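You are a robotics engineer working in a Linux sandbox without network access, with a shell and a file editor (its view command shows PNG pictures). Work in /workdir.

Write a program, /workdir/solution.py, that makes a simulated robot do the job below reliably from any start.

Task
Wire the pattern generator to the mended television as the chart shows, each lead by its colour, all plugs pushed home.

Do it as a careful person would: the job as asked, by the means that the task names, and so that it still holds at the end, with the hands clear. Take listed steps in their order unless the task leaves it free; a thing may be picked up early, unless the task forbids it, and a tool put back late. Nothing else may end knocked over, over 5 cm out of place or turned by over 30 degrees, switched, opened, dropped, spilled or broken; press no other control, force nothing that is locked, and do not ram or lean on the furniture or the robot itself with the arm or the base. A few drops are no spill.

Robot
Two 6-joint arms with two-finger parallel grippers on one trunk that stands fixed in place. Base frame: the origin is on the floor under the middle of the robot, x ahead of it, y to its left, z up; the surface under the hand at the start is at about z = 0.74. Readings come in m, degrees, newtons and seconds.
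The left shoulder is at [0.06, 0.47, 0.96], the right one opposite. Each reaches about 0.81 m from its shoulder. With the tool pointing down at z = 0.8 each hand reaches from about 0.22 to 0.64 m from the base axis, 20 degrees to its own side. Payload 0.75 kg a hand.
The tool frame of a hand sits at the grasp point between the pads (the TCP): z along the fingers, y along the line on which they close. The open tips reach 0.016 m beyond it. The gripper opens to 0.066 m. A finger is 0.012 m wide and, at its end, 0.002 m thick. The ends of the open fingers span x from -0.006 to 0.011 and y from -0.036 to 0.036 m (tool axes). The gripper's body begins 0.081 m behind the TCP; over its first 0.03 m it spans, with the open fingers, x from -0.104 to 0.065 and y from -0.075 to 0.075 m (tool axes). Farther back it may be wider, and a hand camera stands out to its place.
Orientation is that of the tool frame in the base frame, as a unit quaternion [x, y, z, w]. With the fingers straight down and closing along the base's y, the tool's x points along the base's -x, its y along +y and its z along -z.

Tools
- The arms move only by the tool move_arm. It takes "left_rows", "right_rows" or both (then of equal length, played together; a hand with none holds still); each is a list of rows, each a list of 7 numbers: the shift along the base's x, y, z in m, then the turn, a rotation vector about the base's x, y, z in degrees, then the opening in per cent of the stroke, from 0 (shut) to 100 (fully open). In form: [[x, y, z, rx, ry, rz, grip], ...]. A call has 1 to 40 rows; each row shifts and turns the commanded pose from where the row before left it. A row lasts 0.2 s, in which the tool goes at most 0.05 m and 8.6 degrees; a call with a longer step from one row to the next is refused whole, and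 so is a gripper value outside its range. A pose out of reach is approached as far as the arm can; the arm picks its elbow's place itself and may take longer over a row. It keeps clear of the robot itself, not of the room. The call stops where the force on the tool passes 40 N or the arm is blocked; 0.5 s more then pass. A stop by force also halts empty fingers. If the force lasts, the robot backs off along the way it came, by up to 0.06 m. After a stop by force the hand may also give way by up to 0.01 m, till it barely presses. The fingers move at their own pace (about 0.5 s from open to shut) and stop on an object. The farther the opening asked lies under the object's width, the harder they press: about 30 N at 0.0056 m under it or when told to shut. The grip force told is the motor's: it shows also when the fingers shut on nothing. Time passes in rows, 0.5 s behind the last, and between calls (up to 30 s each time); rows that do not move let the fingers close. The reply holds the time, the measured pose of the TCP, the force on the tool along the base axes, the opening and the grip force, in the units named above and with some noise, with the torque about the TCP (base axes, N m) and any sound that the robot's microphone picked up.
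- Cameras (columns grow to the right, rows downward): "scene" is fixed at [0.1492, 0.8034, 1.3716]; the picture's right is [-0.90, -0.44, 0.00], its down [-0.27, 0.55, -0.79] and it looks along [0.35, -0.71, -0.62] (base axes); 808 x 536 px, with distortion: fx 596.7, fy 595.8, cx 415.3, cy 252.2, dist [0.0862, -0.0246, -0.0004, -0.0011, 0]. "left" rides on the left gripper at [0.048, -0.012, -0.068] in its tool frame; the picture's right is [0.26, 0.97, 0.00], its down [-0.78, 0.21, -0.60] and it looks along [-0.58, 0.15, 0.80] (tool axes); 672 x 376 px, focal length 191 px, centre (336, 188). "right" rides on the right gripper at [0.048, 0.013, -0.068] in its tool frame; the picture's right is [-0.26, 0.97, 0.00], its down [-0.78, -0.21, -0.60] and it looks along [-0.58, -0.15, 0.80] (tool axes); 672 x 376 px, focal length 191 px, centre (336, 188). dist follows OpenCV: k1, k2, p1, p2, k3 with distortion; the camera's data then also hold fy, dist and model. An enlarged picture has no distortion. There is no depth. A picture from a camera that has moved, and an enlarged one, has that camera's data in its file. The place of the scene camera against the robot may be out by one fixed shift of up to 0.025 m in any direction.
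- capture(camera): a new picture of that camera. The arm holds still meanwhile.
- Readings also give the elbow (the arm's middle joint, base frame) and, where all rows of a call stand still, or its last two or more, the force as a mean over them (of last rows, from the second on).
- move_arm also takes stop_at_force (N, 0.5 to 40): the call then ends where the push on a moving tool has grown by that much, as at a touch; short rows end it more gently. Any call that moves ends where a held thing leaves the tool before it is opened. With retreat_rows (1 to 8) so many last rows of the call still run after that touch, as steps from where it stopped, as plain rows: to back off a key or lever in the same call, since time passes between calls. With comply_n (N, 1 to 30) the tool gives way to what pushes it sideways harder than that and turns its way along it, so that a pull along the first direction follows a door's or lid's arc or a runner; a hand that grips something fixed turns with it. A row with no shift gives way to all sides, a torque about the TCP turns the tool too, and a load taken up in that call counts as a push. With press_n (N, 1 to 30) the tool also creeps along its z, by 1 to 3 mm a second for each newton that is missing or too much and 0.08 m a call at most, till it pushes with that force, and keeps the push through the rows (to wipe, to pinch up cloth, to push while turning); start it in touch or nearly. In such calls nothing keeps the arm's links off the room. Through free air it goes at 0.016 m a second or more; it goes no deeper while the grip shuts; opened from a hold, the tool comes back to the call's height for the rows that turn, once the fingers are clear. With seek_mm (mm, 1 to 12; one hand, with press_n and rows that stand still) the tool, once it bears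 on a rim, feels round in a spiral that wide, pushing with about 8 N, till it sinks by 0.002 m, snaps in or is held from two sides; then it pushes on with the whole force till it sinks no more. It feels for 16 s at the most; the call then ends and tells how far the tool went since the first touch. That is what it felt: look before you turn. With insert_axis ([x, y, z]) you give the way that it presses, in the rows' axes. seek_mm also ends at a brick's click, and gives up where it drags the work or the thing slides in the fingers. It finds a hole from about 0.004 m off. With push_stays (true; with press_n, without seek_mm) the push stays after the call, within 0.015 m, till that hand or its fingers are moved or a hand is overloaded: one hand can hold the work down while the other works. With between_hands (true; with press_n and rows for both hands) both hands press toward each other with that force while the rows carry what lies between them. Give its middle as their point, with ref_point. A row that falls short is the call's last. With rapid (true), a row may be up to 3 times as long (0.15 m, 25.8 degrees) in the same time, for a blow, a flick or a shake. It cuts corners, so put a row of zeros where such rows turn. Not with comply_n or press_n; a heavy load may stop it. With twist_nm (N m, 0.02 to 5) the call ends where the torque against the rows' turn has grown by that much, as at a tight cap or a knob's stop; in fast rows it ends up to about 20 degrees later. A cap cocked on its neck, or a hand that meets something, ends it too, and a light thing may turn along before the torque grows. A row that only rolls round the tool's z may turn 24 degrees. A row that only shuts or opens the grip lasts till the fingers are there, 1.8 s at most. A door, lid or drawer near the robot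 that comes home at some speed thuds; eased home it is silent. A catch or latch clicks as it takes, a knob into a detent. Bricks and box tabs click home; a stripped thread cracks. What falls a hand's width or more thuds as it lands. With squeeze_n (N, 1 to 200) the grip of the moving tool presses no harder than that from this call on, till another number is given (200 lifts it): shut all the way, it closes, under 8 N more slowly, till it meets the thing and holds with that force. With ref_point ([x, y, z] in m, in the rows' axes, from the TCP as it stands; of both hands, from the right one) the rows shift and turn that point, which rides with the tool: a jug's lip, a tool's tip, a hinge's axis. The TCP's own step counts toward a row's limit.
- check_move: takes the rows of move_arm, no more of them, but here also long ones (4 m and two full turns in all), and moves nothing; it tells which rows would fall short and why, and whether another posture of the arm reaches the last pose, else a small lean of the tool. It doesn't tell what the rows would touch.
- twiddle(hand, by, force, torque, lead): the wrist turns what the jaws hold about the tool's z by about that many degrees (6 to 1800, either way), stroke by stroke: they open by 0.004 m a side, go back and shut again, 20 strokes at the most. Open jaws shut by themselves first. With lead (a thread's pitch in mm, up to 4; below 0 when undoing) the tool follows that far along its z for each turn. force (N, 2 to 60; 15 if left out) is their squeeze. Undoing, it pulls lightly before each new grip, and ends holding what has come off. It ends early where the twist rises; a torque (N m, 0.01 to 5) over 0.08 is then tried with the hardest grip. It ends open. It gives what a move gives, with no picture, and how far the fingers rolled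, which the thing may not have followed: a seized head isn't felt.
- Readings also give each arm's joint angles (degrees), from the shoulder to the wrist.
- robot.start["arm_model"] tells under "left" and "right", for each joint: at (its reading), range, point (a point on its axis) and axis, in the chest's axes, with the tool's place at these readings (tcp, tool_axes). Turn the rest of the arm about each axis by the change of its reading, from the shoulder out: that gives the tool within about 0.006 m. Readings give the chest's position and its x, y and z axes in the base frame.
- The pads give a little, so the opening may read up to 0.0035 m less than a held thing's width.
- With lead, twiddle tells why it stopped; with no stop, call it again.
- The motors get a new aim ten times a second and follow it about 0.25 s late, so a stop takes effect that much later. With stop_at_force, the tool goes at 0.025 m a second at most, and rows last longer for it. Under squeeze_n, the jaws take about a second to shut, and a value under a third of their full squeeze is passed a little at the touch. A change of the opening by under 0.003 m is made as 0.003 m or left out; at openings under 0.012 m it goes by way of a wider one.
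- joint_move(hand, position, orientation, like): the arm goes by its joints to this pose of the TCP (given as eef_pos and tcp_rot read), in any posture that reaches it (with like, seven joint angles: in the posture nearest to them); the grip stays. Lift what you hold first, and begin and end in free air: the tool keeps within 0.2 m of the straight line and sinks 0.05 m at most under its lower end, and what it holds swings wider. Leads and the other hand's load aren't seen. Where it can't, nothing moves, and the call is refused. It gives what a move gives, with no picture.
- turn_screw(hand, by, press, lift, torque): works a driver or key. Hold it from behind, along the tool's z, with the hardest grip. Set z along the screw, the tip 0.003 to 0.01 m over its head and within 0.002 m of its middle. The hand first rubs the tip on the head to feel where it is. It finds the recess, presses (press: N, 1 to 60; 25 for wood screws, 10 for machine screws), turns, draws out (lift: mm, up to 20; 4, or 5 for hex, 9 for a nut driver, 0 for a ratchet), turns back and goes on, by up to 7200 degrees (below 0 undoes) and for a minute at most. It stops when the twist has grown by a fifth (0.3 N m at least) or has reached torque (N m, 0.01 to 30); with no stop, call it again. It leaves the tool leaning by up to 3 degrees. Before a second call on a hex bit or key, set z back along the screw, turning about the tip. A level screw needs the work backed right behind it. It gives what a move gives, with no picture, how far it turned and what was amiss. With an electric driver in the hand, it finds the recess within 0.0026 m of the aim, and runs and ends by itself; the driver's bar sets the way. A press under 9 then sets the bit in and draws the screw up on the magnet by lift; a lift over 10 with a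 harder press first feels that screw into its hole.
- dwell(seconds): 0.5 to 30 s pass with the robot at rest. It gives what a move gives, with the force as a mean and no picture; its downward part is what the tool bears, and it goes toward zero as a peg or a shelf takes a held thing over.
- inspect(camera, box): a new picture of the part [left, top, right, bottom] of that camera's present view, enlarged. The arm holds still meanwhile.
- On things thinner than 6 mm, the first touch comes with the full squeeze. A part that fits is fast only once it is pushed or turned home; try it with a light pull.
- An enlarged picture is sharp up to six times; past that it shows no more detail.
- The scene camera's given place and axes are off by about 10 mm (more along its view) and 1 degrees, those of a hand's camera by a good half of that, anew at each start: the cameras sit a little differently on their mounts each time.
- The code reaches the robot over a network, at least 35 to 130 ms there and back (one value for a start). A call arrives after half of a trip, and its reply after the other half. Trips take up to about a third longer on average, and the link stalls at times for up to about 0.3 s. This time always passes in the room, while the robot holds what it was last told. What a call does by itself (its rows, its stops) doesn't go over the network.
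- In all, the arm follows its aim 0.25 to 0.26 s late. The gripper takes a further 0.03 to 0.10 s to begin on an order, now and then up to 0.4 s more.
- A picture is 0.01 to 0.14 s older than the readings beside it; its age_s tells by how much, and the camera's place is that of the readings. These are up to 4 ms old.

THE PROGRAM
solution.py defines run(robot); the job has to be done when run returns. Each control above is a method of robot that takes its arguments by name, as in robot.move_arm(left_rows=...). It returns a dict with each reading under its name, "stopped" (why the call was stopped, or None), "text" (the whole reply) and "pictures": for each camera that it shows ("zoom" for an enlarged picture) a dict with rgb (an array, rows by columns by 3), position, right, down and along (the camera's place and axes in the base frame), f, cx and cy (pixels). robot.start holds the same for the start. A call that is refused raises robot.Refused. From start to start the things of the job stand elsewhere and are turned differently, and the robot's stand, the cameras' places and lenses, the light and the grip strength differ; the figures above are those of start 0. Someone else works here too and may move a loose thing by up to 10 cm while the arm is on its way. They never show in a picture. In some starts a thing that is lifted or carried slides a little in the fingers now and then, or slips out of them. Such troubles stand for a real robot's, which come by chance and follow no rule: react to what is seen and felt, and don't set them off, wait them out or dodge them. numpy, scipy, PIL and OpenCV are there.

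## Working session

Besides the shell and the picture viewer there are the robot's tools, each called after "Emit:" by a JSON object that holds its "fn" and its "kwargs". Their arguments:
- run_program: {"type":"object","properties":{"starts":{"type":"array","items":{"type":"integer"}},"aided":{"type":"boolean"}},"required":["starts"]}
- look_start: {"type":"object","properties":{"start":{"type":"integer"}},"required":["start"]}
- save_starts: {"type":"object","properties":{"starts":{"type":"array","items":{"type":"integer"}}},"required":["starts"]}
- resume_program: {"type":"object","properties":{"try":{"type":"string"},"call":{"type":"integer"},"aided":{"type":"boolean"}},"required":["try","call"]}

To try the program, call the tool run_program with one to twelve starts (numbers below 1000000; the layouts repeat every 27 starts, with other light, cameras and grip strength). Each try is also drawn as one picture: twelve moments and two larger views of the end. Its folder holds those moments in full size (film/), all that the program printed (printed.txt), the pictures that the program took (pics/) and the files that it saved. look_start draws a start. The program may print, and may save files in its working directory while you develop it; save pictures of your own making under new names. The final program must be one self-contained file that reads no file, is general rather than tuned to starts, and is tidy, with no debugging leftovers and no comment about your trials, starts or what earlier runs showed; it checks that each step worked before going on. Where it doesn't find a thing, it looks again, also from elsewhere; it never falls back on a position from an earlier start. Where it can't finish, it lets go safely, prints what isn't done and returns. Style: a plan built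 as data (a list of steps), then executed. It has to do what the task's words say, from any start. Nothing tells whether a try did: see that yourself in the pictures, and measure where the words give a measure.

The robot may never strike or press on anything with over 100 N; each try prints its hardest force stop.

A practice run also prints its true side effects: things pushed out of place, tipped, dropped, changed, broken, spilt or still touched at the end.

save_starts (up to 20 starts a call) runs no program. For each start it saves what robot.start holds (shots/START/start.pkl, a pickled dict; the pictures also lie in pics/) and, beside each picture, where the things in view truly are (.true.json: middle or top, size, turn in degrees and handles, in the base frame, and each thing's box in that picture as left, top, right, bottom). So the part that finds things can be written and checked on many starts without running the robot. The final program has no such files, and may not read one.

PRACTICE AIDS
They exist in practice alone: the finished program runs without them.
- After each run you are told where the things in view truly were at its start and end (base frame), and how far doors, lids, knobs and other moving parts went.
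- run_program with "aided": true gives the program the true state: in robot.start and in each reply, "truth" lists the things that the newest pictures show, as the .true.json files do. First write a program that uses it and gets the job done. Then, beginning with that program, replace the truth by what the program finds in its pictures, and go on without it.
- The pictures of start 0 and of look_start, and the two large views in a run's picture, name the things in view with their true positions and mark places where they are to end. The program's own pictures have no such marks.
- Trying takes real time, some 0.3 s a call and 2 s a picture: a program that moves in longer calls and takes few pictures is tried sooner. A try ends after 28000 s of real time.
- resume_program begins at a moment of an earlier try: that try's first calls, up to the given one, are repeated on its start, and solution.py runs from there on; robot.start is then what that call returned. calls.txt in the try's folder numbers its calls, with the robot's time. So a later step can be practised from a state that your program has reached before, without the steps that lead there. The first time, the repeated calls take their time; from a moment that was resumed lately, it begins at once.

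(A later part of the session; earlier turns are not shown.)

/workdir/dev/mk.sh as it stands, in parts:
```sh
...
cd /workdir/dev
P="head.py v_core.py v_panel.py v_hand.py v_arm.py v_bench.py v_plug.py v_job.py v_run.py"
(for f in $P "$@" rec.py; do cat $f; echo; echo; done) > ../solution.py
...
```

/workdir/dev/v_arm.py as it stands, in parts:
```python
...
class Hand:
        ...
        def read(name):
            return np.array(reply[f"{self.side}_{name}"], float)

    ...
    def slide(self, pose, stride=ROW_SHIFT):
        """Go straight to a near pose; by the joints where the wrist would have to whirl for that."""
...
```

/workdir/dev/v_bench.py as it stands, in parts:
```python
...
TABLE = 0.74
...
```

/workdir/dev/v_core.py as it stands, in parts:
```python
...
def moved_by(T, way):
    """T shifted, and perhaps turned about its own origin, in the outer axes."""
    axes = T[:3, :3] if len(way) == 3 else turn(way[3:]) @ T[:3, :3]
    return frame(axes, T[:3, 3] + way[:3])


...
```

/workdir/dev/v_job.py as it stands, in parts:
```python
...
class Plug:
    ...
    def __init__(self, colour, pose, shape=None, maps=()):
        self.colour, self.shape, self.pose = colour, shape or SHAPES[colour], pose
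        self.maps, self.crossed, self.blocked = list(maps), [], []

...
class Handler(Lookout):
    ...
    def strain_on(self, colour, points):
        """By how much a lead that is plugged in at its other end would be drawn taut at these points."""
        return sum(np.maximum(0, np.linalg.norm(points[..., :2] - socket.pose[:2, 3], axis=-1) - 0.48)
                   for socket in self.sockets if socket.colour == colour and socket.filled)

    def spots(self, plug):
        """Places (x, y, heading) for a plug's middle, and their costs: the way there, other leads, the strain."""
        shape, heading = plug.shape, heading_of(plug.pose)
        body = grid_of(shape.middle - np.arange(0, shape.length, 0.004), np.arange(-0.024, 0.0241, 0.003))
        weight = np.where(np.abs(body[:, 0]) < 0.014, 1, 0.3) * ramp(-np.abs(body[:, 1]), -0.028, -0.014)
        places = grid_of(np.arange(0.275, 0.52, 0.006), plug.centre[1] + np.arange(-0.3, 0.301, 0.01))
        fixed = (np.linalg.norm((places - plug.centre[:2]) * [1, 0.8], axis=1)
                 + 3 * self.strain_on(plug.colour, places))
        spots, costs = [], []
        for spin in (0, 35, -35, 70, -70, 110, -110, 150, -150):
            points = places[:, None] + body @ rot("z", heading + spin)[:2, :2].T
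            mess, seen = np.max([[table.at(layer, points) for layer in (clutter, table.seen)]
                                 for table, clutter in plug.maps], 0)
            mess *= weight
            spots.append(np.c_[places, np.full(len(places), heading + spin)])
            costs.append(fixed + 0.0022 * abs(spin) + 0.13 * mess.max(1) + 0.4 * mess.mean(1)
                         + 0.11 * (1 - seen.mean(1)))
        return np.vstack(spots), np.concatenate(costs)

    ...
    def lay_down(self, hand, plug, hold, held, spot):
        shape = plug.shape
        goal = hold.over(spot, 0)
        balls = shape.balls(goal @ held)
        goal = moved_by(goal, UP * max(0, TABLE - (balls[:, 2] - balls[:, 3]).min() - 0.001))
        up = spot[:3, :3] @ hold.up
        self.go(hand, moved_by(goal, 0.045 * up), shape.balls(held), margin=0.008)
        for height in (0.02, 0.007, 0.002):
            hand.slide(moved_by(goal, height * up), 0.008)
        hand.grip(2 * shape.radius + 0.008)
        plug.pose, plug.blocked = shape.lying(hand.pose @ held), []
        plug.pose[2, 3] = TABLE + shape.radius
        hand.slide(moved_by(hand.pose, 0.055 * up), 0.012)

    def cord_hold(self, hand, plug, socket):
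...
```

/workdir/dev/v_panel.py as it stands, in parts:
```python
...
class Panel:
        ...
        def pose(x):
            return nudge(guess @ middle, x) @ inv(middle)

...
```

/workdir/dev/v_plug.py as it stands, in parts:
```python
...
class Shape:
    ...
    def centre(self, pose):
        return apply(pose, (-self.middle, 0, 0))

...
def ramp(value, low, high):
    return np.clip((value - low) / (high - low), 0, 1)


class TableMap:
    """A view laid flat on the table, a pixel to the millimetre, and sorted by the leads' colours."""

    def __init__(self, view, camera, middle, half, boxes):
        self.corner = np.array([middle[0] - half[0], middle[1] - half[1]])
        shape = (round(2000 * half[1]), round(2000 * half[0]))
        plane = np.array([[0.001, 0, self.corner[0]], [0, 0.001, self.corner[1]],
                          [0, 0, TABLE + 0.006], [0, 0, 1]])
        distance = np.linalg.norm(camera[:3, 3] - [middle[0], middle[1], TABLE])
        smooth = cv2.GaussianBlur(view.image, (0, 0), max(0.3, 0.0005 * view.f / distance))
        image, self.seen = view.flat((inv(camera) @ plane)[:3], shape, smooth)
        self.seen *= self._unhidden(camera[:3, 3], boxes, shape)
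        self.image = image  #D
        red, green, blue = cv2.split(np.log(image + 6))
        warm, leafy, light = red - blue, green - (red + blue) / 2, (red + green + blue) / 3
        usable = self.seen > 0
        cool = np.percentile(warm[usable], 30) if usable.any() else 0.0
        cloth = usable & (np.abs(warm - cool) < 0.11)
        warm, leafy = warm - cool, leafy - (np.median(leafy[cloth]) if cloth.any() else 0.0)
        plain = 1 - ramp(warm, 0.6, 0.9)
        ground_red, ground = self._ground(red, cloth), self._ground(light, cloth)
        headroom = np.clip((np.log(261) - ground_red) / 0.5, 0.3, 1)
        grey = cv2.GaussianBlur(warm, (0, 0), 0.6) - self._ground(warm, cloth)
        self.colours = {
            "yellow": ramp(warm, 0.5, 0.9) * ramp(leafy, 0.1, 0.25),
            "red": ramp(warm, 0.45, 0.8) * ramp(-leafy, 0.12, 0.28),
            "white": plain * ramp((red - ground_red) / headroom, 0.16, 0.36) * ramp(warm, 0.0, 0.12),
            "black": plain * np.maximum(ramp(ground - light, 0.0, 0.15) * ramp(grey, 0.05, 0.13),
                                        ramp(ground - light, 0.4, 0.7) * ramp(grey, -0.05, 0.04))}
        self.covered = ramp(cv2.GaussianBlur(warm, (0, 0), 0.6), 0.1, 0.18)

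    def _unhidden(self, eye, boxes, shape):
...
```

View /tmp/o.png

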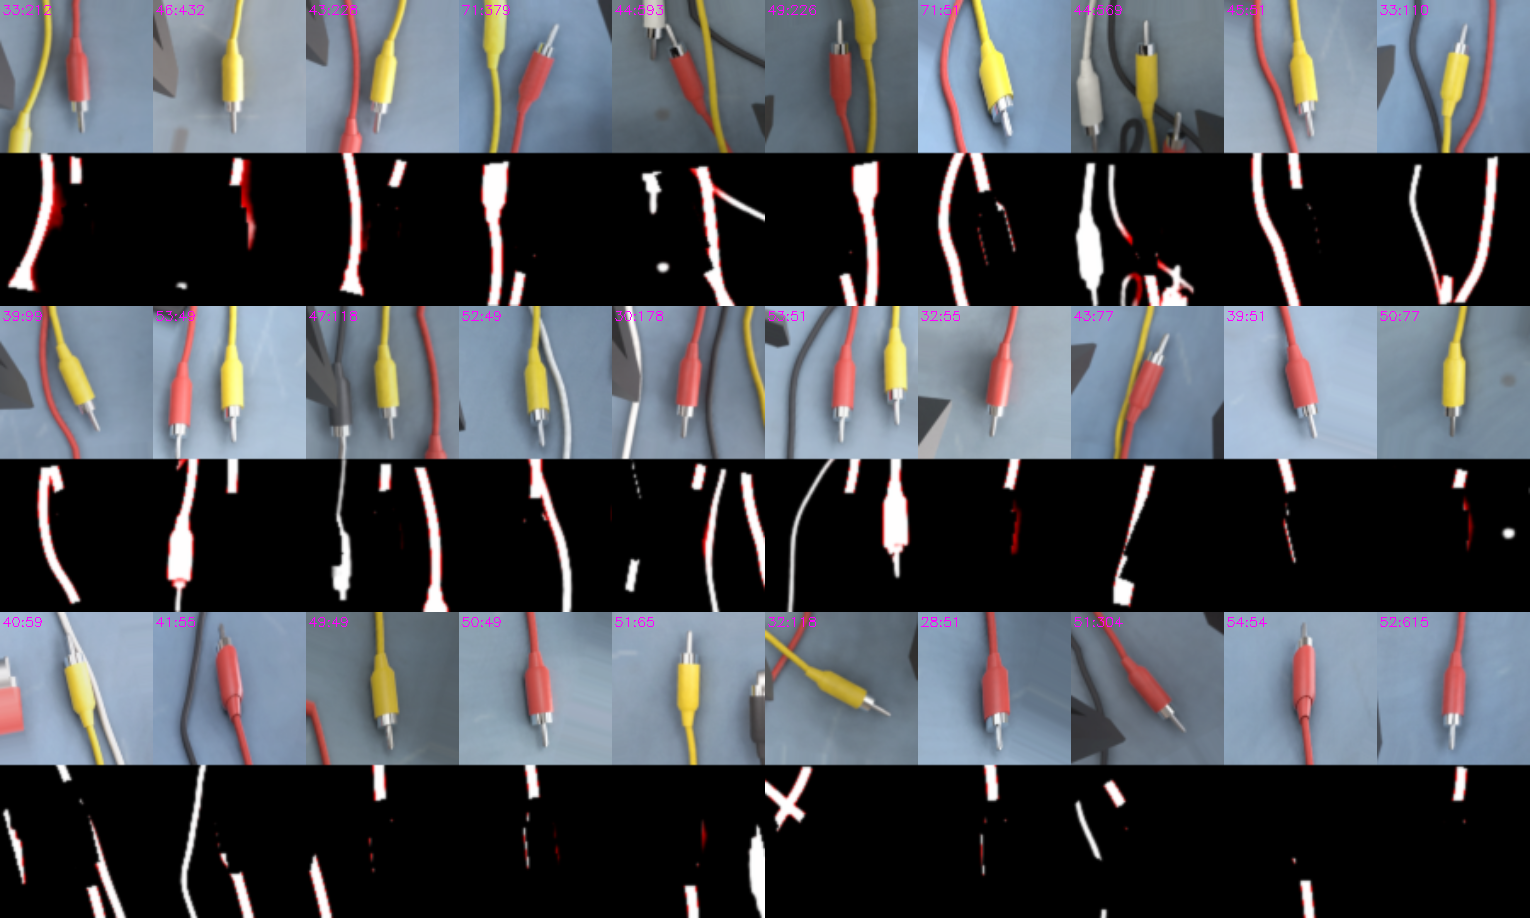

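```bash
cd /workdir/dev && python - <<'E'
s=open('v_plug.py').read()
s=s.replace('''        self.covered = ramp(cv2.GaussianBlur(warm, (0, 0), 0.6), 0.1, 0.18)
''','''        tint = cv2.GaussianBlur(self.colours["yellow"] + self.colours["red"], (0, 0), 5)
        tint *= 0.45 * (1 - ramp(ground - light, 0.15, 0.3))
        self.covered = ramp(cv2.GaussianBlur(warm, (0, 0), 0.6) - tint, 0.1, 0.18)
''')
s=s.replace('''    """A view laid flat on the table, a pixel to the millimetre, and sorted by the leads' colours."""
''','''    """A view laid flat on the table, a pixel to the millimetre, and sorted by the leads' colours.

    All leads are warmer in colour than the table, also beyond the tint that bright ones cast on it.
    """
''')
open('v_plug.py','w').write(s)
s=open('v_job.py').read()
s=s.replace("self.maps, self.crossed, self.blocked = list(maps), [], []","self.maps, self.crossed, self.blocked, self.laid = list(maps), [], [], []")
s=s.replace('''        """Places (x, y, heading) for a plug's middle, and their costs: the way there, other leads, the strain."""
''','''        """Places (x, y, heading) for a plug's middle, and their costs.

        These are for the way there, other leads, the strain, and places where it has been laid in vain.
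        """
''')
s=s.replace('''                 + 3 * self.strain_on(plug.colour, places))
''','''                 + 3 * self.strain_on(plug.colour, places)
                 + 0.04 * sum(np.linalg.norm(places - place, axis=1) < 0.04 for place in plug.laid))
''')
s=s.replace('''        plug.pose[2, 3] = TABLE + shape.radius
        hand.slide(moved_by(hand.pose, 0.055''','''        plug.pose[2, 3] = TABLE + shape.radius
        plug.laid.append(plug.centre[:2])
        hand.slide(moved_by(hand.pose, 0.055''')
open('v_job.py','w').write(s)
E
cat v_core.py v_panel.py v_hand.py
```

```text
# ---------------------------------------------------------------- geometry

def rot(axis, degrees):
    return Rotation.from_euler(axis, degrees, degrees=True).as_matrix()


def turn(vector):
    return cv2.Rodrigues(np.array(vector, float))[0]


def rotvec(matrix):
    return Rotation.from_matrix(matrix).as_rotvec()


def unit(v):
    return v / np.maximum(np.linalg.norm(v, axis=-1, keepdims=True), 1e-12)


def frame(axes=None, origin=(0, 0, 0)):
    T = np.eye(4)
    T[:3, :3] = np.eye(3) if axes is None else axes
    T[:3, 3] = origin
    return T


def inv(T):
    return frame(T[:3, :3].T, -T[:3, :3].T @ T[:3, 3])


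def apply(T, points):
    return np.asarray(points, float) @ T[:3, :3].T + T[:3, 3]


def nudge(T, change):
    """T shifted (m) and turned (rad) in its own axes."""
    return T @ frame(turn(change[3:]), change[:3])


def gap(a, b):
    """The shift and the turn, in the outer axes, that lead from pose a to pose b."""
    return np.concatenate([b[:3, 3] - a[:3, 3], rotvec(b[:3, :3] @ a[:3, :3].T)])


def moved_by(T, way):
    """T shifted, and perhaps turned about its own origin, in the outer axes."""
    axes = T[:3, :3] if len(way) == 3 else turn(way[3:]) @ T[:3, :3]
    return frame(axes, T[:3, 3] + way[:3])


def grid_of(*axes):
    return np.stack(np.meshgrid(*axes, indexing="ij"), -1).reshape(-1, len(axes)).astype(float)


def heading_of(T):
    return np.degrees(np.arctan2(T[1, 0], T[0, 0]))


def pitch_of(T):
    return np.degrees(np.arcsin(np.clip(-T[2, 0], -1, 1)))


# ---------------------------------------------------------------- pictures

class View:
    """One picture. Points are given in the camera's axes: right, down, along."""

    def __init__(self, picture):
        self.rgb = np.ascontiguousarray(picture["rgb"][..., :3])
        self.f = float(picture["f"])
        self.centre = np.array([picture["cx"], picture["cy"]], float) - 0.5
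        self.size = np.array(self.rgb.shape[1::-1])
        self.image = self.rgb.astype(np.float32)
        self.tone = np.sqrt(self.image + 4)
        self._slopes, self._free = {}, None
        self.visible = lambda points: points[..., 2] > 0.01

    def project(self, points):
        return self.centre + self.f * points[..., :2] / np.maximum(points[..., 2:], 1e-3)

    def rays(self, pixels):
        flat = (np.asarray(pixels, float) - self.centre) / self.f
        return np.concatenate([flat, np.ones(flat.shape[:-1] + (1,))], -1)

    def inside(self, pixels, margin=2):
        return np.all((pixels >= margin) & (pixels < self.size - 1 - margin), -1)

    @staticmethod
    def sample(image, pixels):
        flat = np.asarray(pixels, np.float32).reshape(-1, 2)
        padded = np.zeros((-(-max(len(flat), 1) // 512) * 512, 2), np.float32)
        padded[:len(flat)] = flat
        got = cv2.remap(image, padded.reshape(-1, 512, 2), None, cv2.INTER_LINEAR,
                        borderMode=cv2.BORDER_REPLICATE)
        return got.reshape((-1,) + image.shape[2:])[:len(flat)].reshape(
            pixels.shape[:-1] + image.shape[2:])

    def free(self):
        """A mask of the pixels that look past the hand."""
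        if self._free is None:
            w, h = self.size
            pixels = np.dstack(np.meshgrid(np.arange(1.5, w, 4), np.arange(1.5, h, 4)))
            coarse = self.visible(0.3 * self.rays(pixels)).astype(np.float32)
            self._free = cv2.resize(cv2.erode(coarse, np.ones((3, 3))), (w, h))
        return self._free

    def flat(self, plane, shape, image):
        """The image on a grid whose pixel (column, row, 1) lies at plane @ that, and what is seen of it."""
        lens = np.array([[self.f, 0, self.centre[0]], [0, self.f, self.centre[1]], [0, 0, 1]])
        flags = cv2.INTER_LINEAR | cv2.WARP_INVERSE_MAP
        size = (int(shape[1]), int(shape[0]))
        ahead = np.add.outer(plane[2, 1] * np.arange(size[1]), plane[2, 0] * np.arange(size[0])) > -plane[2, 2]
        seen = cv2.warpPerspective(self.free(), lens @ plane, size, flags=flags) > 0.99
        return (cv2.warpPerspective(image, lens @ plane, size, flags=flags, borderMode=cv2.BORDER_REPLICATE),
                (seen & ahead).astype(np.float32))

    def edge_strength(self, pixels, normals, blur, half=0.25):
        """0 to 1: how clearly an edge with these normals runs through these pixels."""
        if blur not in self._slopes:
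            smooth = cv2.GaussianBlur(self.tone, (0, 0), blur)
            gx = cv2.Sobel(smooth, -1, 1, 0) * (blur / 8)
            gy = cv2.Sobel(smooth, -1, 0, 1) * (blur / 8)
            self._slopes[blur] = np.dstack([(gx * gx - gy * gy).sum(2), 2 * (gx * gy).sum(2),
                                            (gx * gx + gy * gy).sum(2)])
        g = self.sample(self._slopes[blur], pixels)
        nx, ny = normals[..., 0], normals[..., 1]
        across = np.maximum(g[..., 0] * (nx * nx - ny * ny) + g[..., 1] * 2 * nx * ny, 0)
        size = np.sqrt(g[..., 2])
        return (across / (g[..., 2] + 1e-6)) ** 2 * size / (size + half) * self.inside(pixels)

    def find_edges(self, pixels, normals, reach):
        """Offset along each normal to the clearest edge near by, and that edge's strength."""
        steps = np.arange(-int(reach) - 2, int(reach) + 3, 0.5)
        line = pixels[:, None] + normals[:, None] * steps[:, None]
        side = normals[:, None, ::-1] * [1, -1]
        profile = sum(self.sample(self.image, line + side * k) for k in (-1, 0, 1)) / 3
        slope = np.linalg.norm(profile[:, 4:] - profile[:, :-4], axis=-1)
        level = np.sqrt((profile[:, 4:] + profile[:, :-4]).mean(-1) / 2 + 10)
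        steps = steps[2:-2]
        peak = (slope[:, 1:-1] >= slope[:, :-2]) & (slope[:, 1:-1] > slope[:, 2:])
        strength = slope / level
        liking = strength / (strength + 2) * np.exp(-0.5 * (steps / (0.7 * reach)) ** 2)
        best = (liking[:, 1:-1] * peak).argmax(1) + 1
        rows = np.arange(len(pixels))
        a, b, c = (slope[rows, best + k] for k in (-1, 0, 1))
        fine = np.clip(0.5 * (a - c) / np.minimum(a - 2 * b + c, -1e-6), -1, 1)
        return steps[best] + 0.5 * fine, strength[rows, best] * peak[rows, best - 1]

    def grain(self):
        """The strength of the edges that noise alone makes."""
        pixels = grid_of(*(np.linspace(20, side - 20, 18) for side in self.size))
        return np.median(self.find_edges(pixels, np.tile([0.6, 0.8], (len(pixels), 1)), 2)[1])


def outline_in(view, points, tangents):
    """Pixels and picture normals of an outline given by points and tangents."""
    pixels = view.project(points)
    along = unit(view.project(points + 1e-4 * tangents) - pixels)
    return pixels, along[..., ::-1] * [1, -1]


def fit_outline(views, outline, start, prior, reaches, visible=None, faintest=0.45):
    """Fit the parameters of outline(x) -> (points, tangents) to the edges in the views.

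    prior(x) gives residuals in standard deviations. Returns the parameters and, for each
    view and outline point, 1 where an edge was met, 0 where not and nan where it is hidden.
    """
    x = np.array(start, float)
    for reach in reaches:
        points, tangents = outline(x)
        free = points[:, 2] > 0.01
        if visible is not None:
            free &= visible(points)
        found = []
        for view in views:
            pixels, normals = outline_in(view, points, tangents)
            offset, strength = view.find_edges(pixels, normals, reach)
            seen = free & view.inside(pixels)
            weight = seen * (strength > faintest) * strength / (strength + 1)
            found.append((pixels + normals * offset[:, None], normals, weight, seen))

        def misses(x):
            points = outline(x)[0]
            return np.concatenate([((view.project(points) - target) * normals).sum(1)
                                   for view, (target, normals, _, _) in zip(views, found)])

        weights = np.concatenate([f[2] for f in found])
        scale = max(0.5, reach / 4)
        steps = 1e-5 * np.eye(len(x))
        miss, pull = misses(x), prior(x)
        J = np.stack([(misses(x + s) - miss) / 1e-5 for s in steps], 1)
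        P = np.stack([(prior(x + s) - pull) / 1e-5 for s in steps], 1)
        move = np.zeros(len(x))
        for _ in range(8):
            w = weights / (1 + ((miss + J @ move) / scale) ** 2) / (2 * scale) ** 2
            move = -np.linalg.solve((J.T * w) @ J + P.T @ P, (J.T * w) @ miss + P.T @ pull)
        x = x + move
    met = (np.abs(misses(x)) < 1.2) & (weights > 0)
    seen = np.concatenate([f[3] for f in found])
    return x, np.where(seen, met, np.nan).reshape(len(views), -1)


def share(met):
    """Share of the visible outline points that met an edge."""
    return np.nansum(met) / max(np.isfinite(met).sum(), 1)


def segment(a, b, count):
    a, b = np.array(a, float), np.array(b, float)
    share_along = (np.arange(count)[:, None] + 0.5) / count
    return a + (b - a) * share_along, np.tile(unit(b - a), (count, 1))


def joined(parts):
    return tuple(np.concatenate(column) for column in zip(*parts))
# ---------------------------------------------------------------- socket panels

PAINT = {"yellow": (200, 170, 30), "white": (205, 205, 205), "red": (180, 45, 40),
         "black": (35, 35, 38), "grey": (110, 110, 122)}
DISC, SOCKET_HEIGHT = 9.68, 55


class Panel:
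    """The face of a device. Its axes: x into the face, y to the left, z up; sizes in mm."""

    def __init__(self, size, rim, ground, ink, sockets, patches, words, bulk):
        self.width, self.top = size
        self.sockets, self.patches, self.bulk = sockets, patches, bulk
        half, (depth, low, high) = self.width / 2, rim
        parts = [self._line((half, low), (half, high), 14, depth),
                 self._line((-half, low), (-half, high), 14, depth),
                 self._line((half, low), (-half, low), 20, depth),
                 self._line((half, high), (-half, high), 30, depth)]
        for y, _ in sockets.values():
            angle = np.linspace(0, 2 * np.pi, 28, endpoint=False)
            spoke = np.stack([0 * angle, np.cos(angle), np.sin(angle)], 1)
            parts.append((([0, y, SOCKET_HEIGHT] + DISC * spoke) / 1000, np.cross(spoke, [1, 0, 0])))
        for y0, y1, z0, z1, _ in patches:
            count = int((y0 - y1) / 3)
            parts += [self._line((y0, z0), (y1, z0), count), self._line((y0, z1), (y1, z1), count),
                      self._line((y0, z0), (y0, z1), 5), self._line((y1, z0), (y1, z1), 5)]
        self.outline = joined(parts)
        self.template = self._draw(ground, ink, words)

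    @staticmethod
    def _line(a, b, count, depth=0):
        return segment(np.r_[depth, a] / 1000, np.r_[depth, b] / 1000, count)

    def _draw(self, ground, ink, words):
        """The face as seen from the front, one pixel to the millimetre."""
        def at(y, z):
            return round(4 * (self.width / 2 - y)), round(4 * (self.top - z))

        face = np.full((4 * self.top, 4 * self.width, 3), ground, np.uint8)
        for y0, y1, z0, z1, paint in self.patches:
            cv2.rectangle(face, at(y0, z0), at(y1, z1), paint, -1)
        for y0, y1, z0, z1 in words:
            cv2.rectangle(face, at(y0, z0), at(y1, z1), (ground + ink) // 2 * np.ones(3), -1)
        for y, colour in self.sockets.values():
            cv2.circle(face, at(y, SOCKET_HEIGHT), round(4 * DISC), PAINT[colour], -1)
            cv2.circle(face, at(y, SOCKET_HEIGHT), 10, (25, 25, 25), -1)
        return cv2.resize(face, (self.width, self.top), interpolation=cv2.INTER_AREA)

    def socket(self, name):
        """Frame of a socket's mouth in the panel's axes."""
        return frame(origin=np.array([0, self.sockets[name][0], SOCKET_HEIGHT]) / 1000)

    @staticmethod
    def _detail(image):
        image = image.astype(np.float32)
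        tone = np.sqrt(cv2.GaussianBlur(image, (0, 0), 0.8) + 4)
        tone = cv2.transform(tone, np.eye(3) - 0.2)
        return tone - cv2.GaussianBlur(tone, (0, 0), 7)

    def search(self, view, guess, margin, scales, turns):
        """Likely poses of the face in the camera's axes, by matching its look, best first."""
        small = cv2.resize(self.template, None, fx=0.5, fy=0.5, interpolation=cv2.INTER_AREA)
        template = self._detail(small)[1:-1, 1:-1]
        whole = (template ** 2).sum()
        shape = (self.top // 2 + margin[1], self.width // 2 + margin[0])
        grid = np.array([[0, 0, 0], [-2, 0, self.width / 2 + margin[0] - 1],
                         [0, -2, self.top + margin[1] - 1], [0, 0, 1000]]) / 1000
        middle = frame(origin=(0, 0, SOCKET_HEIGHT / 1000))
        blur = max(0.3, 0.0007 * view.f / np.linalg.norm(guess[:3, 3]))
        smooth = cv2.GaussianBlur(view.image, (0, 0), blur)
        matches = []
        for angles in turns:
            for scale in scales:
                pose = guess @ middle @ frame(rot("xyz", angles))
                pose[:3, 3] *= scale
                pose = pose @ inv(middle)
                image, seen = view.flat((pose @ grid)[:3], shape, smooth)
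                detail = self._detail(image) * cv2.erode(seen, np.ones((3, 3)))[..., None]
                fit = cv2.matchTemplate(detail, template, cv2.TM_CCORR)
                power = cv2.boxFilter(np.einsum("ijk,ijk->ij", detail, detail), -1, template.shape[1::-1],
                                      anchor=(0, 0), normalize=False)[:fit.shape[0], :fit.shape[1]]
                _, score, _, (col, row) = cv2.minMaxLoc(fit / np.sqrt((power + 0.05 * whole) * whole))
                shift = np.array([0, margin[0] - 2 * (col - 1), margin[1] - 2 * (row - 1)]) / 1000
                matches.append((score, pose @ frame(origin=shift)))
        return sorted(matches, key=lambda m: -m[0])

    def track(self, view, guess):
        """Likely poses of a face that lies within millimetres of the guess and may be partly hidden."""
        shifts = grid_of([-3, 0, 3], np.arange(-6, 6.1, 1), np.arange(-6, 6.1, 1.5)) / 1000
        pixels, normals = outline_in(view, apply(guess, self.outline[0] + shifts[:, None]),
                                     self.outline[1] @ guess[:3, :3].T)
        blur = round(max(1.0, 0.0005 * view.f / np.linalg.norm(apply(guess, (0, 0, SOCKET_HEIGHT / 1000)))), 1)
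        score = (view.edge_strength(pixels, normals, blur) * view.sample(view.free(), pixels)).mean(1)
        return [guess @ frame(origin=shifts[k]) for k in np.argsort(-score)[:2]] + [guess]

    def refine(self, view, guess, slack, least_seen):
        """Pose of the face fitted to its edges, and the share of them that were met."""
        middle = frame(origin=(0, 0, SOCKET_HEIGHT / 1000))

        def pose(x):
            return nudge(guess @ middle, x) @ inv(middle)

        def outline(x):
            T = pose(x)
            return apply(T, self.outline[0]), self.outline[1] @ T[:3, :3].T

        per_mm = 0.001 * view.f / np.linalg.norm((guess @ middle)[:3, 3])
        reaches = np.maximum(np.array([3, 2.5, 2, 1.5, 1, 0.6, 0.5]) * per_mm, 2)
        spread = np.array([0.01, 0.01, 0.01, slack, slack, slack])
        x, met = fit_outline([view], outline, np.zeros(6), lambda x: x / spread, reaches, view.visible)
        return pose(x), np.nansum(met) / max(np.isfinite(met).sum(), least_seen * met.size)


BARS = ((190, 175, 40), (40, 170, 175), (50, 150, 55), (165, 60, 165), (170, 50, 50), (50, 55, 170))
PANELS = {
    "generator": Panel(
        size=(220, 95), rim=(0.0, 0.0, 95.1), ground=175, ink=35,
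        sockets={"VIDEO": (75, "yellow"), "LEFT": (40, "white"), "RIGHT": (5, "red"),
                 "RF OUT": (-40, "black"), "SYNC": (-80, "grey")},
        patches=[(89.4 - 7.56 * k, 81.84 - 7.56 * k, 9.55, 26.55, paint)
                 for k, paint in enumerate(BARS)],
        words=[(89, 60, 70, 77), (51, 27, 70, 77), (19, -10, 70, 77), (-26, -55, 70, 76),
               (-67, -93, 70, 77), (28, -95, 14, 22)],
        bulk=[((0, -110, 0), (152, 110, 96))]),
    "television": Panel(
        size=(218, 89), rim=(0.4, 1.3, 88.8), ground=45, ink=205,
        sockets={"AERIAL": (85, "black"), "VIDEO": (40, "yellow"), "LEFT": (5, "white"),
                 "RIGHT": (-30, "red"), "PHONES": (-80, "grey")},
        patches=[(0.15, -96.8, 6.2, 32.85, (175, 175, 175))],
        words=[(100, 71, 69, 75), (55, 26, 69, 76), (17, -7, 69, 76), (-15, -44, 69, 76),
               (-64, -95, 69, 75), (92, 45, 16, 24)],
        bulk=[((0, -109, 0), (90, 109, 88)), ((35, -90, 0), (272, 90, 185)),
              ((90, -132, 0), (272, 132, 244))]),
}
# ---------------------------------------------------------------- the hand's own shape

STROKE = 0.066
TIP_Z, TIP_HALF, TIP_THICK = 0.016, 0.00492, 0.00195
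FRONT_SLOPE, REAR_SLOPE, OUTER_SLOPE, INNER_SLOPE = 0.203, 0.36, 0.436, 0.10


def nominal_mount(side):
    """The hand camera's frame in the fingers' axes as the data sheet has it."""
    s = 1 if side == "left" else -1
    along = unit(np.array([-0.5767, 0.1533 * s, 0.8024]))
    right = np.array([0.2567 * s, 0.9665, 0])
    right = unit(right - along * (right @ along))
    return frame(np.stack([right, np.cross(along, right), along], 1), (0.0475, -0.0125 * s, -0.0675))


def finger_outline(width):
    """Outline of the open fingers as the hand camera sees it, in the fingers' axes."""
    parts = []
    for s in (-1, 1):
        tip = np.array([0, s * width / 2, TIP_Z])
        rear, front = tip - [TIP_HALF, 0, 0], tip + [TIP_HALF, s * TIP_THICK, 0]
        parts += [segment(tip + [0.9 * TIP_HALF, 0, 0], tip - [0.9 * TIP_HALF, 0, 0], 16),
                  segment(rear, rear + 0.05 * np.array([-REAR_SLOPE, s * INNER_SLOPE, -1]), 30),
                  segment(front, front + 0.035 * np.array([FRONT_SLOPE, s * OUTER_SLOPE, -1]), 30)]
    return joined(parts)


def fit_mount(side, views, width):
    """Where the camera truly sits against its fingers, and the share of edges met."""
    nominal = nominal_mount(side)
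    points, tangents = finger_outline(width)

    def mount(x):
        return frame(origin=x[:3]) @ nominal @ frame(turn(x[3:]))

    def outline(x):
        T = inv(mount(x))
        return apply(T, points), tangents @ T[:3, :3].T

    steps = np.arange(-0.024, 0.0241, 0.0012)
    shifts = np.stack(np.meshgrid(steps, steps, steps), -1).reshape(-1, 3)
    P, t = outline(np.zeros(6))
    moved = P[::4] - (shifts @ nominal[:3, :3])[:, None]
    score = views[0].edge_strength(*outline_in(views[0], moved, t[::4]), blur=1.5).mean(1)
    spread = np.array([0.007, 0.007, 0.007, 0.005, 0.005, 0.005])
    fits = []
    for k in np.argsort(-score)[:4]:
        x, _ = fit_outline(views[:1], outline, np.r_[shifts[k], 0, 0, 0], lambda x: x / spread, (4, 3, 2))
        x, met = fit_outline(views, outline, x, lambda x: x / spread, (4, 3, 2, 2))
        fits.append((mount(x), share(met)))
    return max(fits, key=lambda f: f[1])


def past_fingers(mount, width, margin=0.0008):
    """A test for points in the camera's axes: true where no finger stands before them."""
    solids = []
    for s in (-1, 1):
        for low, high, front, rear, outer in (
                (-0.036, TIP_Z, (TIP_HALF, FRONT_SLOPE), (TIP_HALF, REAR_SLOPE), (TIP_THICK, OUTER_SLOPE)),
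                (-0.09, -0.034, (0.0205, 0), (0.028, 0), (0.0245, 0))):
            normals = np.array([[0, 0, 1], [0, 0, -1], [1, 0, front[1]], [-1, 0, rear[1]],
                                [0, s, outer[1]], [0, -s, -INNER_SLOPE]])
            limits = np.array([high, -low, front[0] + front[1] * TIP_Z, rear[0] + rear[1] * TIP_Z,
                               width / 2 + outer[0] + outer[1] * TIP_Z,
                               -width / 2 - INNER_SLOPE * TIP_Z]) + margin
            solids.append((normals @ mount[:3, :3], limits - normals @ mount[:3, 3]))

    def visible(points):
        clear = points[..., 2] > 0.01
        for normals, room in solids:
            rate = (points @ normals.T).astype(np.float32)
            reach = room.astype(np.float32) / np.where(np.abs(rate) < 1e-9, 1e-9, rate)
            enter = np.where(rate < 0, reach, 0).max(-1)
            leave = np.where(rate >= 0, reach, 1).min(-1)
            clear &= enter >= np.minimum(leave, 1)
        return clear

    return visible
```

```bash
cd /workdir/dev && cat v_arm.py
```

```text
# ---------------------------------------------------------------- arms

JOINTS = [0, 1, 3, 4, 5, 6]
FINGERS = frame(origin=(0.0025, 0, 0.0005))
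PLAY = np.radians([0.1, 0.75, 0.33, 0.13, 0.13, 0.1])
STIFFNESS = np.array([70, 280, 450, 55, 115, 10])
LONGEST_LEAD = 0.062
SWAY = 4.0
ROW_SHIFT, ROW_TURN = 0.03, np.radians(6.5)


class Trouble(Exception):
    """A step did not work out."""


class Arm:
    """Kinematics of one arm. Angles are in radians; poses are those of the fingers."""

    def __init__(self, model, chest):
        self.at = np.radians(model["at"])[JOINTS]
        self.points = apply(chest, np.array(model["point"])[JOINTS])
        self.axes = unit(np.array(model["axis"], float)[JOINTS] @ chest[:3, :3].T)
        self.tip = chest @ frame(turn(rotvec(np.array(model["tool_axes"]).T)), model["tcp"]) @ FINGERS
        self.low, self.high = (np.radians(model["range"])[JOINTS] + [0.1, -0.1]).T
        self.low[2:5] = np.maximum(self.low[2:5], np.radians([22, -125, 16]))
        self.high[3] = np.radians(125)
        self.twist = np.zeros((6, 4, 4))
        self.twist[:, :3, :3] = np.cross(np.eye(3), self.axes[:, None])
        self.twist[:, :3, 3] = np.cross(self.points, self.axes)
        self.square = self.twist @ self.twist

    def links(self, q):
        angle = (q - self.at)[:, None, None]
        links = np.eye(4) + np.sin(angle) * self.twist + (1 - np.cos(angle)) * self.square
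        for j in range(1, 6):
            links[j] = links[j - 1] @ links[j]
        return links

    def pose(self, q):
        return self.links(q)[5] @ self.tip

    def spread(self, q):
        """The pose, a point on each joint's axis, and the Jacobian."""
        links = self.links(q)
        pose = links[5] @ self.tip
        axes = np.einsum("jab,jb->ja", links[:, :3, :3], self.axes)
        points = np.einsum("jab,jb->ja", links[:, :3, :3], self.points) + links[:, :3, 3]
        return pose, points, np.vstack([np.cross(axes, pose[:3, 3] - points).T, axes.T])

    def nearest(self, pose, q, rounds=25):
        """Angles for the pose, found from q on, and whether they reach it."""
        weights = np.array([1, 1, 1, 0.2, 0.2, 0.2])
        for _ in range(rounds):
            now, _, J = self.spread(q)
            miss = gap(now, pose) * weights
            if miss @ miss < 1e-10:
                return q, True
            J = J * weights[:, None]
            step = np.linalg.solve(J.T @ J + 1e-5 * np.eye(6), J.T @ miss)
            q = q + step * min(1, 0.5 / np.abs(step).max())
        return q, False

    def solve(self, pose, near=None):
        """Angles for the pose in the everyday posture, well inside the ranges, or None."""
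        if near is None:
            out = apply(pose, (0, 0, -0.2)) - self.points[1]
            swing = -np.arctan2(out[1], out[0])
            near = np.array([swing, 0.4, 1.4, 0, 1.0, 0])
            near[5] = rotvec(self.pose(near)[:3, :3].T @ pose[:3, :3])[2] * -1
        q, reached = self.nearest(pose, near)
        if q[4] < 0:
            q = q * [1, 1, 1, 1, -1, 1] + [0, 0, 0, np.pi, 0, np.pi]
        q = (q + np.pi) % (2 * np.pi) - np.pi
        return q if reached and np.all((q > self.low) & (q < self.high)) else None


class Hand:
    """One arm with its gripper and camera. Its angles are the motors' plus learnt offsets."""

    def __init__(self, robot, side):
        self.robot, self.side = robot, side
        self.sign = 1 if side == "left" else -1
        start = robot.start
        chest = frame(np.array(start["chest axes"], float).T, start["chest position"])
        self.arm = Arm(start["arm_model"][side], chest)
        self.offsets, self.lag, self.strain = np.zeros(6), np.zeros(6), np.zeros(6)
        self.mount = nominal_mount(side)
        self.opening, self.heard, self.popped = STROKE, "", False
        self.lens = View(start["pictures"][side])
        self.note(start)

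    def note(self, reply):
        def read(name):
            return np.array(reply[f"{self.side}_{name}"], float)

        told = frame(Rotation.from_quat(read("tcp_rot")).as_matrix(), read("eef_pos")) @ FINGERS
        self.motors = self.arm.nearest(told, np.radians(read("joint angles"))[JOINTS], 3)[0]
        self.width, self.force = float(read("grip_width")), read("ft_force")

    def listen(self, reply):
        self.heard += str(reply.get("heard") or "")
        self.popped |= "pop" in str(reply.get("heard"))

    @property
    def q(self):
        return self.motors + self.offsets

    @property
    def pose(self):
        return self.arm.pose(self.q)

    def camera(self, view=None):
        """The camera's frame now, or when it took the view."""
        return self.arm.pose((view or self).motors + self.offsets) @ self.mount

    # -- pictures

    def look(self, points=None, margin=0.0):
        """The whole picture, or the part of it around these points, enlarged."""
        if points is None:
            reply = self.robot.capture(camera=self.side)
        else:
            near = apply(inv(self.camera()), points)
            near[:, 2] = np.maximum(near[:, 2], 0.02)
            pixels, rim = self.lens.project(near), margin * self.lens.f / near[:, 2:]
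            size = self.lens.size
            low, high = np.clip((pixels - rim).min(0), 0, size), np.clip((pixels + rim).max(0), 0, size)
            half = size / 2 * np.clip(((high - low) / size).max(), 1 / 6, 1)
            middle = np.clip((low + high) / 2, half, size - half)
            box = [int(round(v)) for v in np.r_[middle - half, middle + half]]
            reply = self.robot.inspect(camera=self.side, box=box)
        self.listen(reply)
        view = View(reply["pictures"][self.side if points is None else "zoom"])
        view.motors = self.motors
        view.visible = past_fingers(self.mount, self.width)
        return view

    # -- moves

    def send(self, rows):
        rows = [[*map(float, row), 100 * self.opening / STROKE] for row in rows]
        reply = self.robot.move_arm(**{f"{self.side}_rows": rows})
        self.note(reply)
        self.listen(reply)
        return reply

    def grip(self, opening):
        self.opening = float(np.clip(opening, 0, STROKE))
        if self.send(np.zeros((2, 6)))["stopped"]:
            self.lag, self.strain = np.zeros(6), np.zeros(6)

    def command(self, aims, rest=2):
        """Lead the motors' aim through these angles. True unless the move was stopped."""
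        poses = [self.arm.pose(q - self.offsets) @ inv(FINGERS) for q in [self.q + self.lag + self.strain, *aims]]
        rows = []
        for a, b in zip(poses, poses[1:]):
            step = gap(a, b)
            parts = int(max(np.linalg.norm(step[:3]) / 0.049, np.linalg.norm(step[3:]) / 0.148)) + 1
            rows += [np.r_[step[:3], np.degrees(step[3:])] / parts] * parts
        rows += [np.zeros(6)] * rest
        for first in range(0, len(rows), 40):
            if self.send(rows[first:first + 40])["stopped"]:
                self.lag, self.strain = np.zeros(6), np.zeros(6)
                return False
        return True

    def follow(self, path):
        """Run through these angles, leading each joint by its friction. True unless stopped."""
        aims, lag = [], self.lag
        for before, target in zip([self.q, *path], path):
            lag = np.clip(lag + 4 * (target - before), -PLAY, PLAY)
            aims.append(target + lag)
        if not self.command(aims):
            return False
        self.lag, self.strain = lag, np.zeros(6)
        return True

    def jacobian(self, point):
        now, _, J = self.arm.spread(self.q)
        J[:3] += np.cross(J[3:].T, now[:3, :3] @ point).T
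        return J

    def step_toward(self, pose, point, axis, along, across, spin):
        """The joints' turn that makes good these shares of what the hand's point lacks of the pose."""
        now, weights = self.pose, np.array([1, 1, 1, 0.1, 0.1, 0.1])
        miss = apply(pose, point) - apply(now, point)
        wanted = np.r_[across * miss + (along - across) * axis * (miss @ axis), spin * gap(now, pose)[3:]]
        J = self.jacobian(point) * weights[:, None]
        return np.linalg.solve(J.T @ J + 2e-5 * np.eye(6), J.T @ (wanted * weights))

    def creep(self, pose, point, axis, gain=0.4):
        """One small step of this point of the hand along the axis, to where the pose has it.

        A miss across the axis is only partly made good, since the joints move in small jerks.
        """
        step = self.step_toward(pose, point, axis, 1, gain, 0.6 * gain)
        turning = np.clip(np.abs(step) / np.radians(0.15), 0, 1) * [0, 1, 1, 0, 0, 0]
        lag = self.lag + turning * (np.sign(step) * PLAY - self.lag)
        aim = self.q + step + lag + self.strain
        if not self.command([aim], rest=1):
            return False
        self.lag, self.strain = lag, aim - lag - self.q
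        return True

    def held_back(self, point, axis):
        """How far something keeps this point of the hand short of its aim."""
        return self.jacobian(point)[:3] @ self.strain @ axis

    def eased(self, load):
        """The joints' leads, cut back so far that the arm doesn't count as blocked."""
        levers = self.jacobian(np.zeros(3))[:3]
        while np.linalg.norm(levers @ load) > LONGEST_LEAD:
            load = load * [0.97, 0.998, 0.998, 0.998, 0.998, 0.998]
        return load

    def push(self, pose, point, axis, forces, feeling=0.0):
        """Press the point along the axis with one force after another, yielding after each.

        The joints are unequally soft, so each one's aim is led by its own share of the load.
        With feeling (N), the point is also urged sideways to where the pose has it.
        """
        trim = np.zeros(6)
        for force in forces:
            trim += self.step_toward(pose, point, axis, 0, 0.5, 0.5)
            miss = apply(pose, point) - apply(self.pose, point)
            miss -= axis * (miss @ axis)
            urge = feeling * miss / max(np.linalg.norm(miss), 0.0007)
            load = self.eased(trim + (force * axis + urge) @ self.jacobian(point)[:3] / STIFFNESS)
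            start, aim = self.q + self.lag + self.strain, self.q + self.lag + load
            if not self.command([start + (aim - start) * part for part in (1 / 3, 2 / 3, 1)]):
                return
            self.strain = aim - self.lag - self.q
            dev_log("strain", self.q, self.strain, self.jacobian(np.zeros(3)), self.force)  #D
            yield force

    def work_in(self, point, axes, most):
        """Press the point along the first axis and sway it along the other two, as with a tight plug.

        The force grows only while the point gets no farther. Each bout yields it and the way made, in those axes.
        """
        begin, (ahead, aside, up) = self.pose, axes.T
        count = np.arange(24)[:, None]
        phase, swell = count * np.pi / 4, np.minimum(1, np.minimum((count + 1) / 2, (24 - count) / 5))
        trim, force, made, stalls = np.zeros(6), 5, np.zeros(3), 0
        for bout in range(24):
            give = self.jacobian(point)[:3] / STIFFNESS
            back = self.step_toward(begin, point, ahead, 0, 1, 0.5)
            trim += 0.7 * back
            load = back + trim + force * ahead @ give
            sway = (np.cos(phase) * up + np.sin(phase * (1 - bout % 2 / 3)) * aside) @ give
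            slack = PLAY * np.tanh(3 * sway / np.hypot(up @ give, aside @ give)) * [0, 1, 1, 0, 0, 0]
            sway = swell * (SWAY * min(1, bout / 2) * sway + slack)
            start, aim = self.q + self.lag + self.strain, self.q + self.eased(load)
            if not self.command([(start + aim) / 2, aim, *(self.q + self.eased(load + s) for s in sway), aim]):
                return
            self.lag, self.strain = np.zeros(6), aim - self.q
            before, made = made, (apply(self.pose, point) - apply(begin, point)) @ axes
            yield force, made
            if force < 13:
                force += 4
            elif made[0] - before[0] < 0.00025:
                stalls += force >= most
                force = min(most, force + 2)
            if stalls == 3:
                return

    def relax(self):
        """Take the load off the joints without moving them."""
        self.lag, self.strain = np.zeros(6), self.strain + self.lag
        if self.command([self.q + self.strain * part for part in (0.75, 0.5, 0.25, 0)]):
            self.strain = np.zeros(6)

    def line(self, pose, start=None, stride=ROW_SHIFT):
        """Angles along the straight way to the pose, or None where the arm can't keep to it."""
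        q = self.q if start is None else start
        begin = self.arm.pose(q)
        way = gap(begin, pose)
        count = int(max(np.linalg.norm(way[:3]) / stride, np.linalg.norm(way[3:]) / ROW_TURN)) + 1
        path = []
        for part in np.arange(1, count + 1) / count:
            after, reached = self.arm.nearest(moved_by(begin, way * part), q)
            if not reached or np.abs(after - q).max() > 0.6:
                return None
            path.append(after)
            q = after
        return path

    def swing(self, start, end, stride=ROW_SHIFT):
        """Angles along the even turn of all joints from start to end."""
        poses = [self.arm.pose(start + (end - start) * part) for part in np.linspace(0, 1, 5)]
        steps = np.array([gap(a, b) for a, b in zip(poses, poses[1:])])
        count = int(4 * max(np.linalg.norm(steps[:, :3], axis=1).max() / stride,
                            np.linalg.norm(steps[:, 3:], axis=1).max() / ROW_TURN)) + 1
        return [start + (end - start) * k / count for k in range(1, count + 1)]

    def slide(self, pose, stride=ROW_SHIFT):
        """Go straight to a near pose; by the joints where the wrist would have to whirl for that."""
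        path = self.line(pose, stride=stride)
        if path is None:
            end = self.arm.solve(pose)
            if end is None or np.abs(end - self.q).max() > 2:
                raise Trouble("the arm can't keep to the straight way")
            path = self.swing(self.q, end, stride)
        return self.follow(path)

    def drag(self, pose):
        """Go straight toward the pose bit by bit, but not on against something that holds the hand back."""
        for q in self.line(pose, stride=0.012) or []:
            self.follow([q])
            dev_log("say", "drag", (1000 * gap(self.pose, self.arm.pose(q))[:3]).round(1), self.force)  #D
            if np.linalg.norm(gap(self.pose, self.arm.pose(q))[:3]) > 0.007:
                self.strain = q - self.q
                self.relax()
                return


def reaching(point, heading, tilt, roll=0):
    """Fingers at the point, tilted toward the heading, with the camera on that side."""
    return frame(rot("z", heading) @ rot("x", roll) @ rot("y", -tilt) @ np.diag([1, -1, -1]), point)


# ---------------------------------------------------------------- room to move

BODY_BALLS = np.vstack([
    [(0.05, 0, -0.07, 0.022), (0.04, 0, -0.1, 0.024), (-0.055, 0, -0.11, 0.024),
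     (0, 0, -0.13, 0.042), (0, 0, -0.17, 0.04), (0, 0, -0.205, 0.042)],
    grid_of([-0.088], [-0.011, 0.011], [-0.099, -0.118], [0.022]),
    grid_of([-0.03, 0.03], np.linspace(-0.072, 0.072, 7), [-0.085, -0.114], [0.005]),
    grid_of([0], [-0.072, -0.045, 0.045, 0.072], [-0.085, -0.114], [0.005])])


def hand_balls(width):
    """Balls (x, y, z, radius) on the hand's outer edges, in the fingers' axes; its body's first."""
    back, s, edge = grid_of([0.002, 0.012, 0.024, 0.038, 0.053, 0.075], [-1, 1], [-1, 1]).T
    x = edge * (TIP_HALF + np.where(edge > 0, FRONT_SLOPE, REAR_SLOPE) * back - 0.002)
    y = s * (width / 2 + OUTER_SLOPE * np.minimum(back, 0.056))
    return np.vstack([BODY_BALLS, np.c_[x, y, TIP_Z - back, np.full(len(x), 0.0025)]])


def arm_balls(hand, q, width, extra=()):
    """The balls of hand and forearm in the room."""
    pose, points, _ = hand.arm.spread(q)
    own = np.vstack([hand_balls(width), np.reshape(extra, (-1, 4))])
    forearm = points[4] + (points[3] - points[4]) * np.arange(1, 5)[:, None] / 2
    return np.vstack([np.c_[apply(pose, own[:, :3]), own[:, 3]], np.c_[forearm, [0.04] * 4]])


def room_left(balls, boxes):
    """Least distance between the balls and the boxes (pose, low corner, high corner)."""
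    least = np.inf
    for pose, low, high in boxes:
        inside = (balls[:, :3] - pose[:3, 3]) @ pose[:3, :3]
        out = np.maximum(low - inside, inside - high)
        away = np.linalg.norm(np.maximum(out, 0), axis=1) + np.minimum(out.max(1), 0)
        least = min(least, (away - balls[:, 3]).min())
    return least
```

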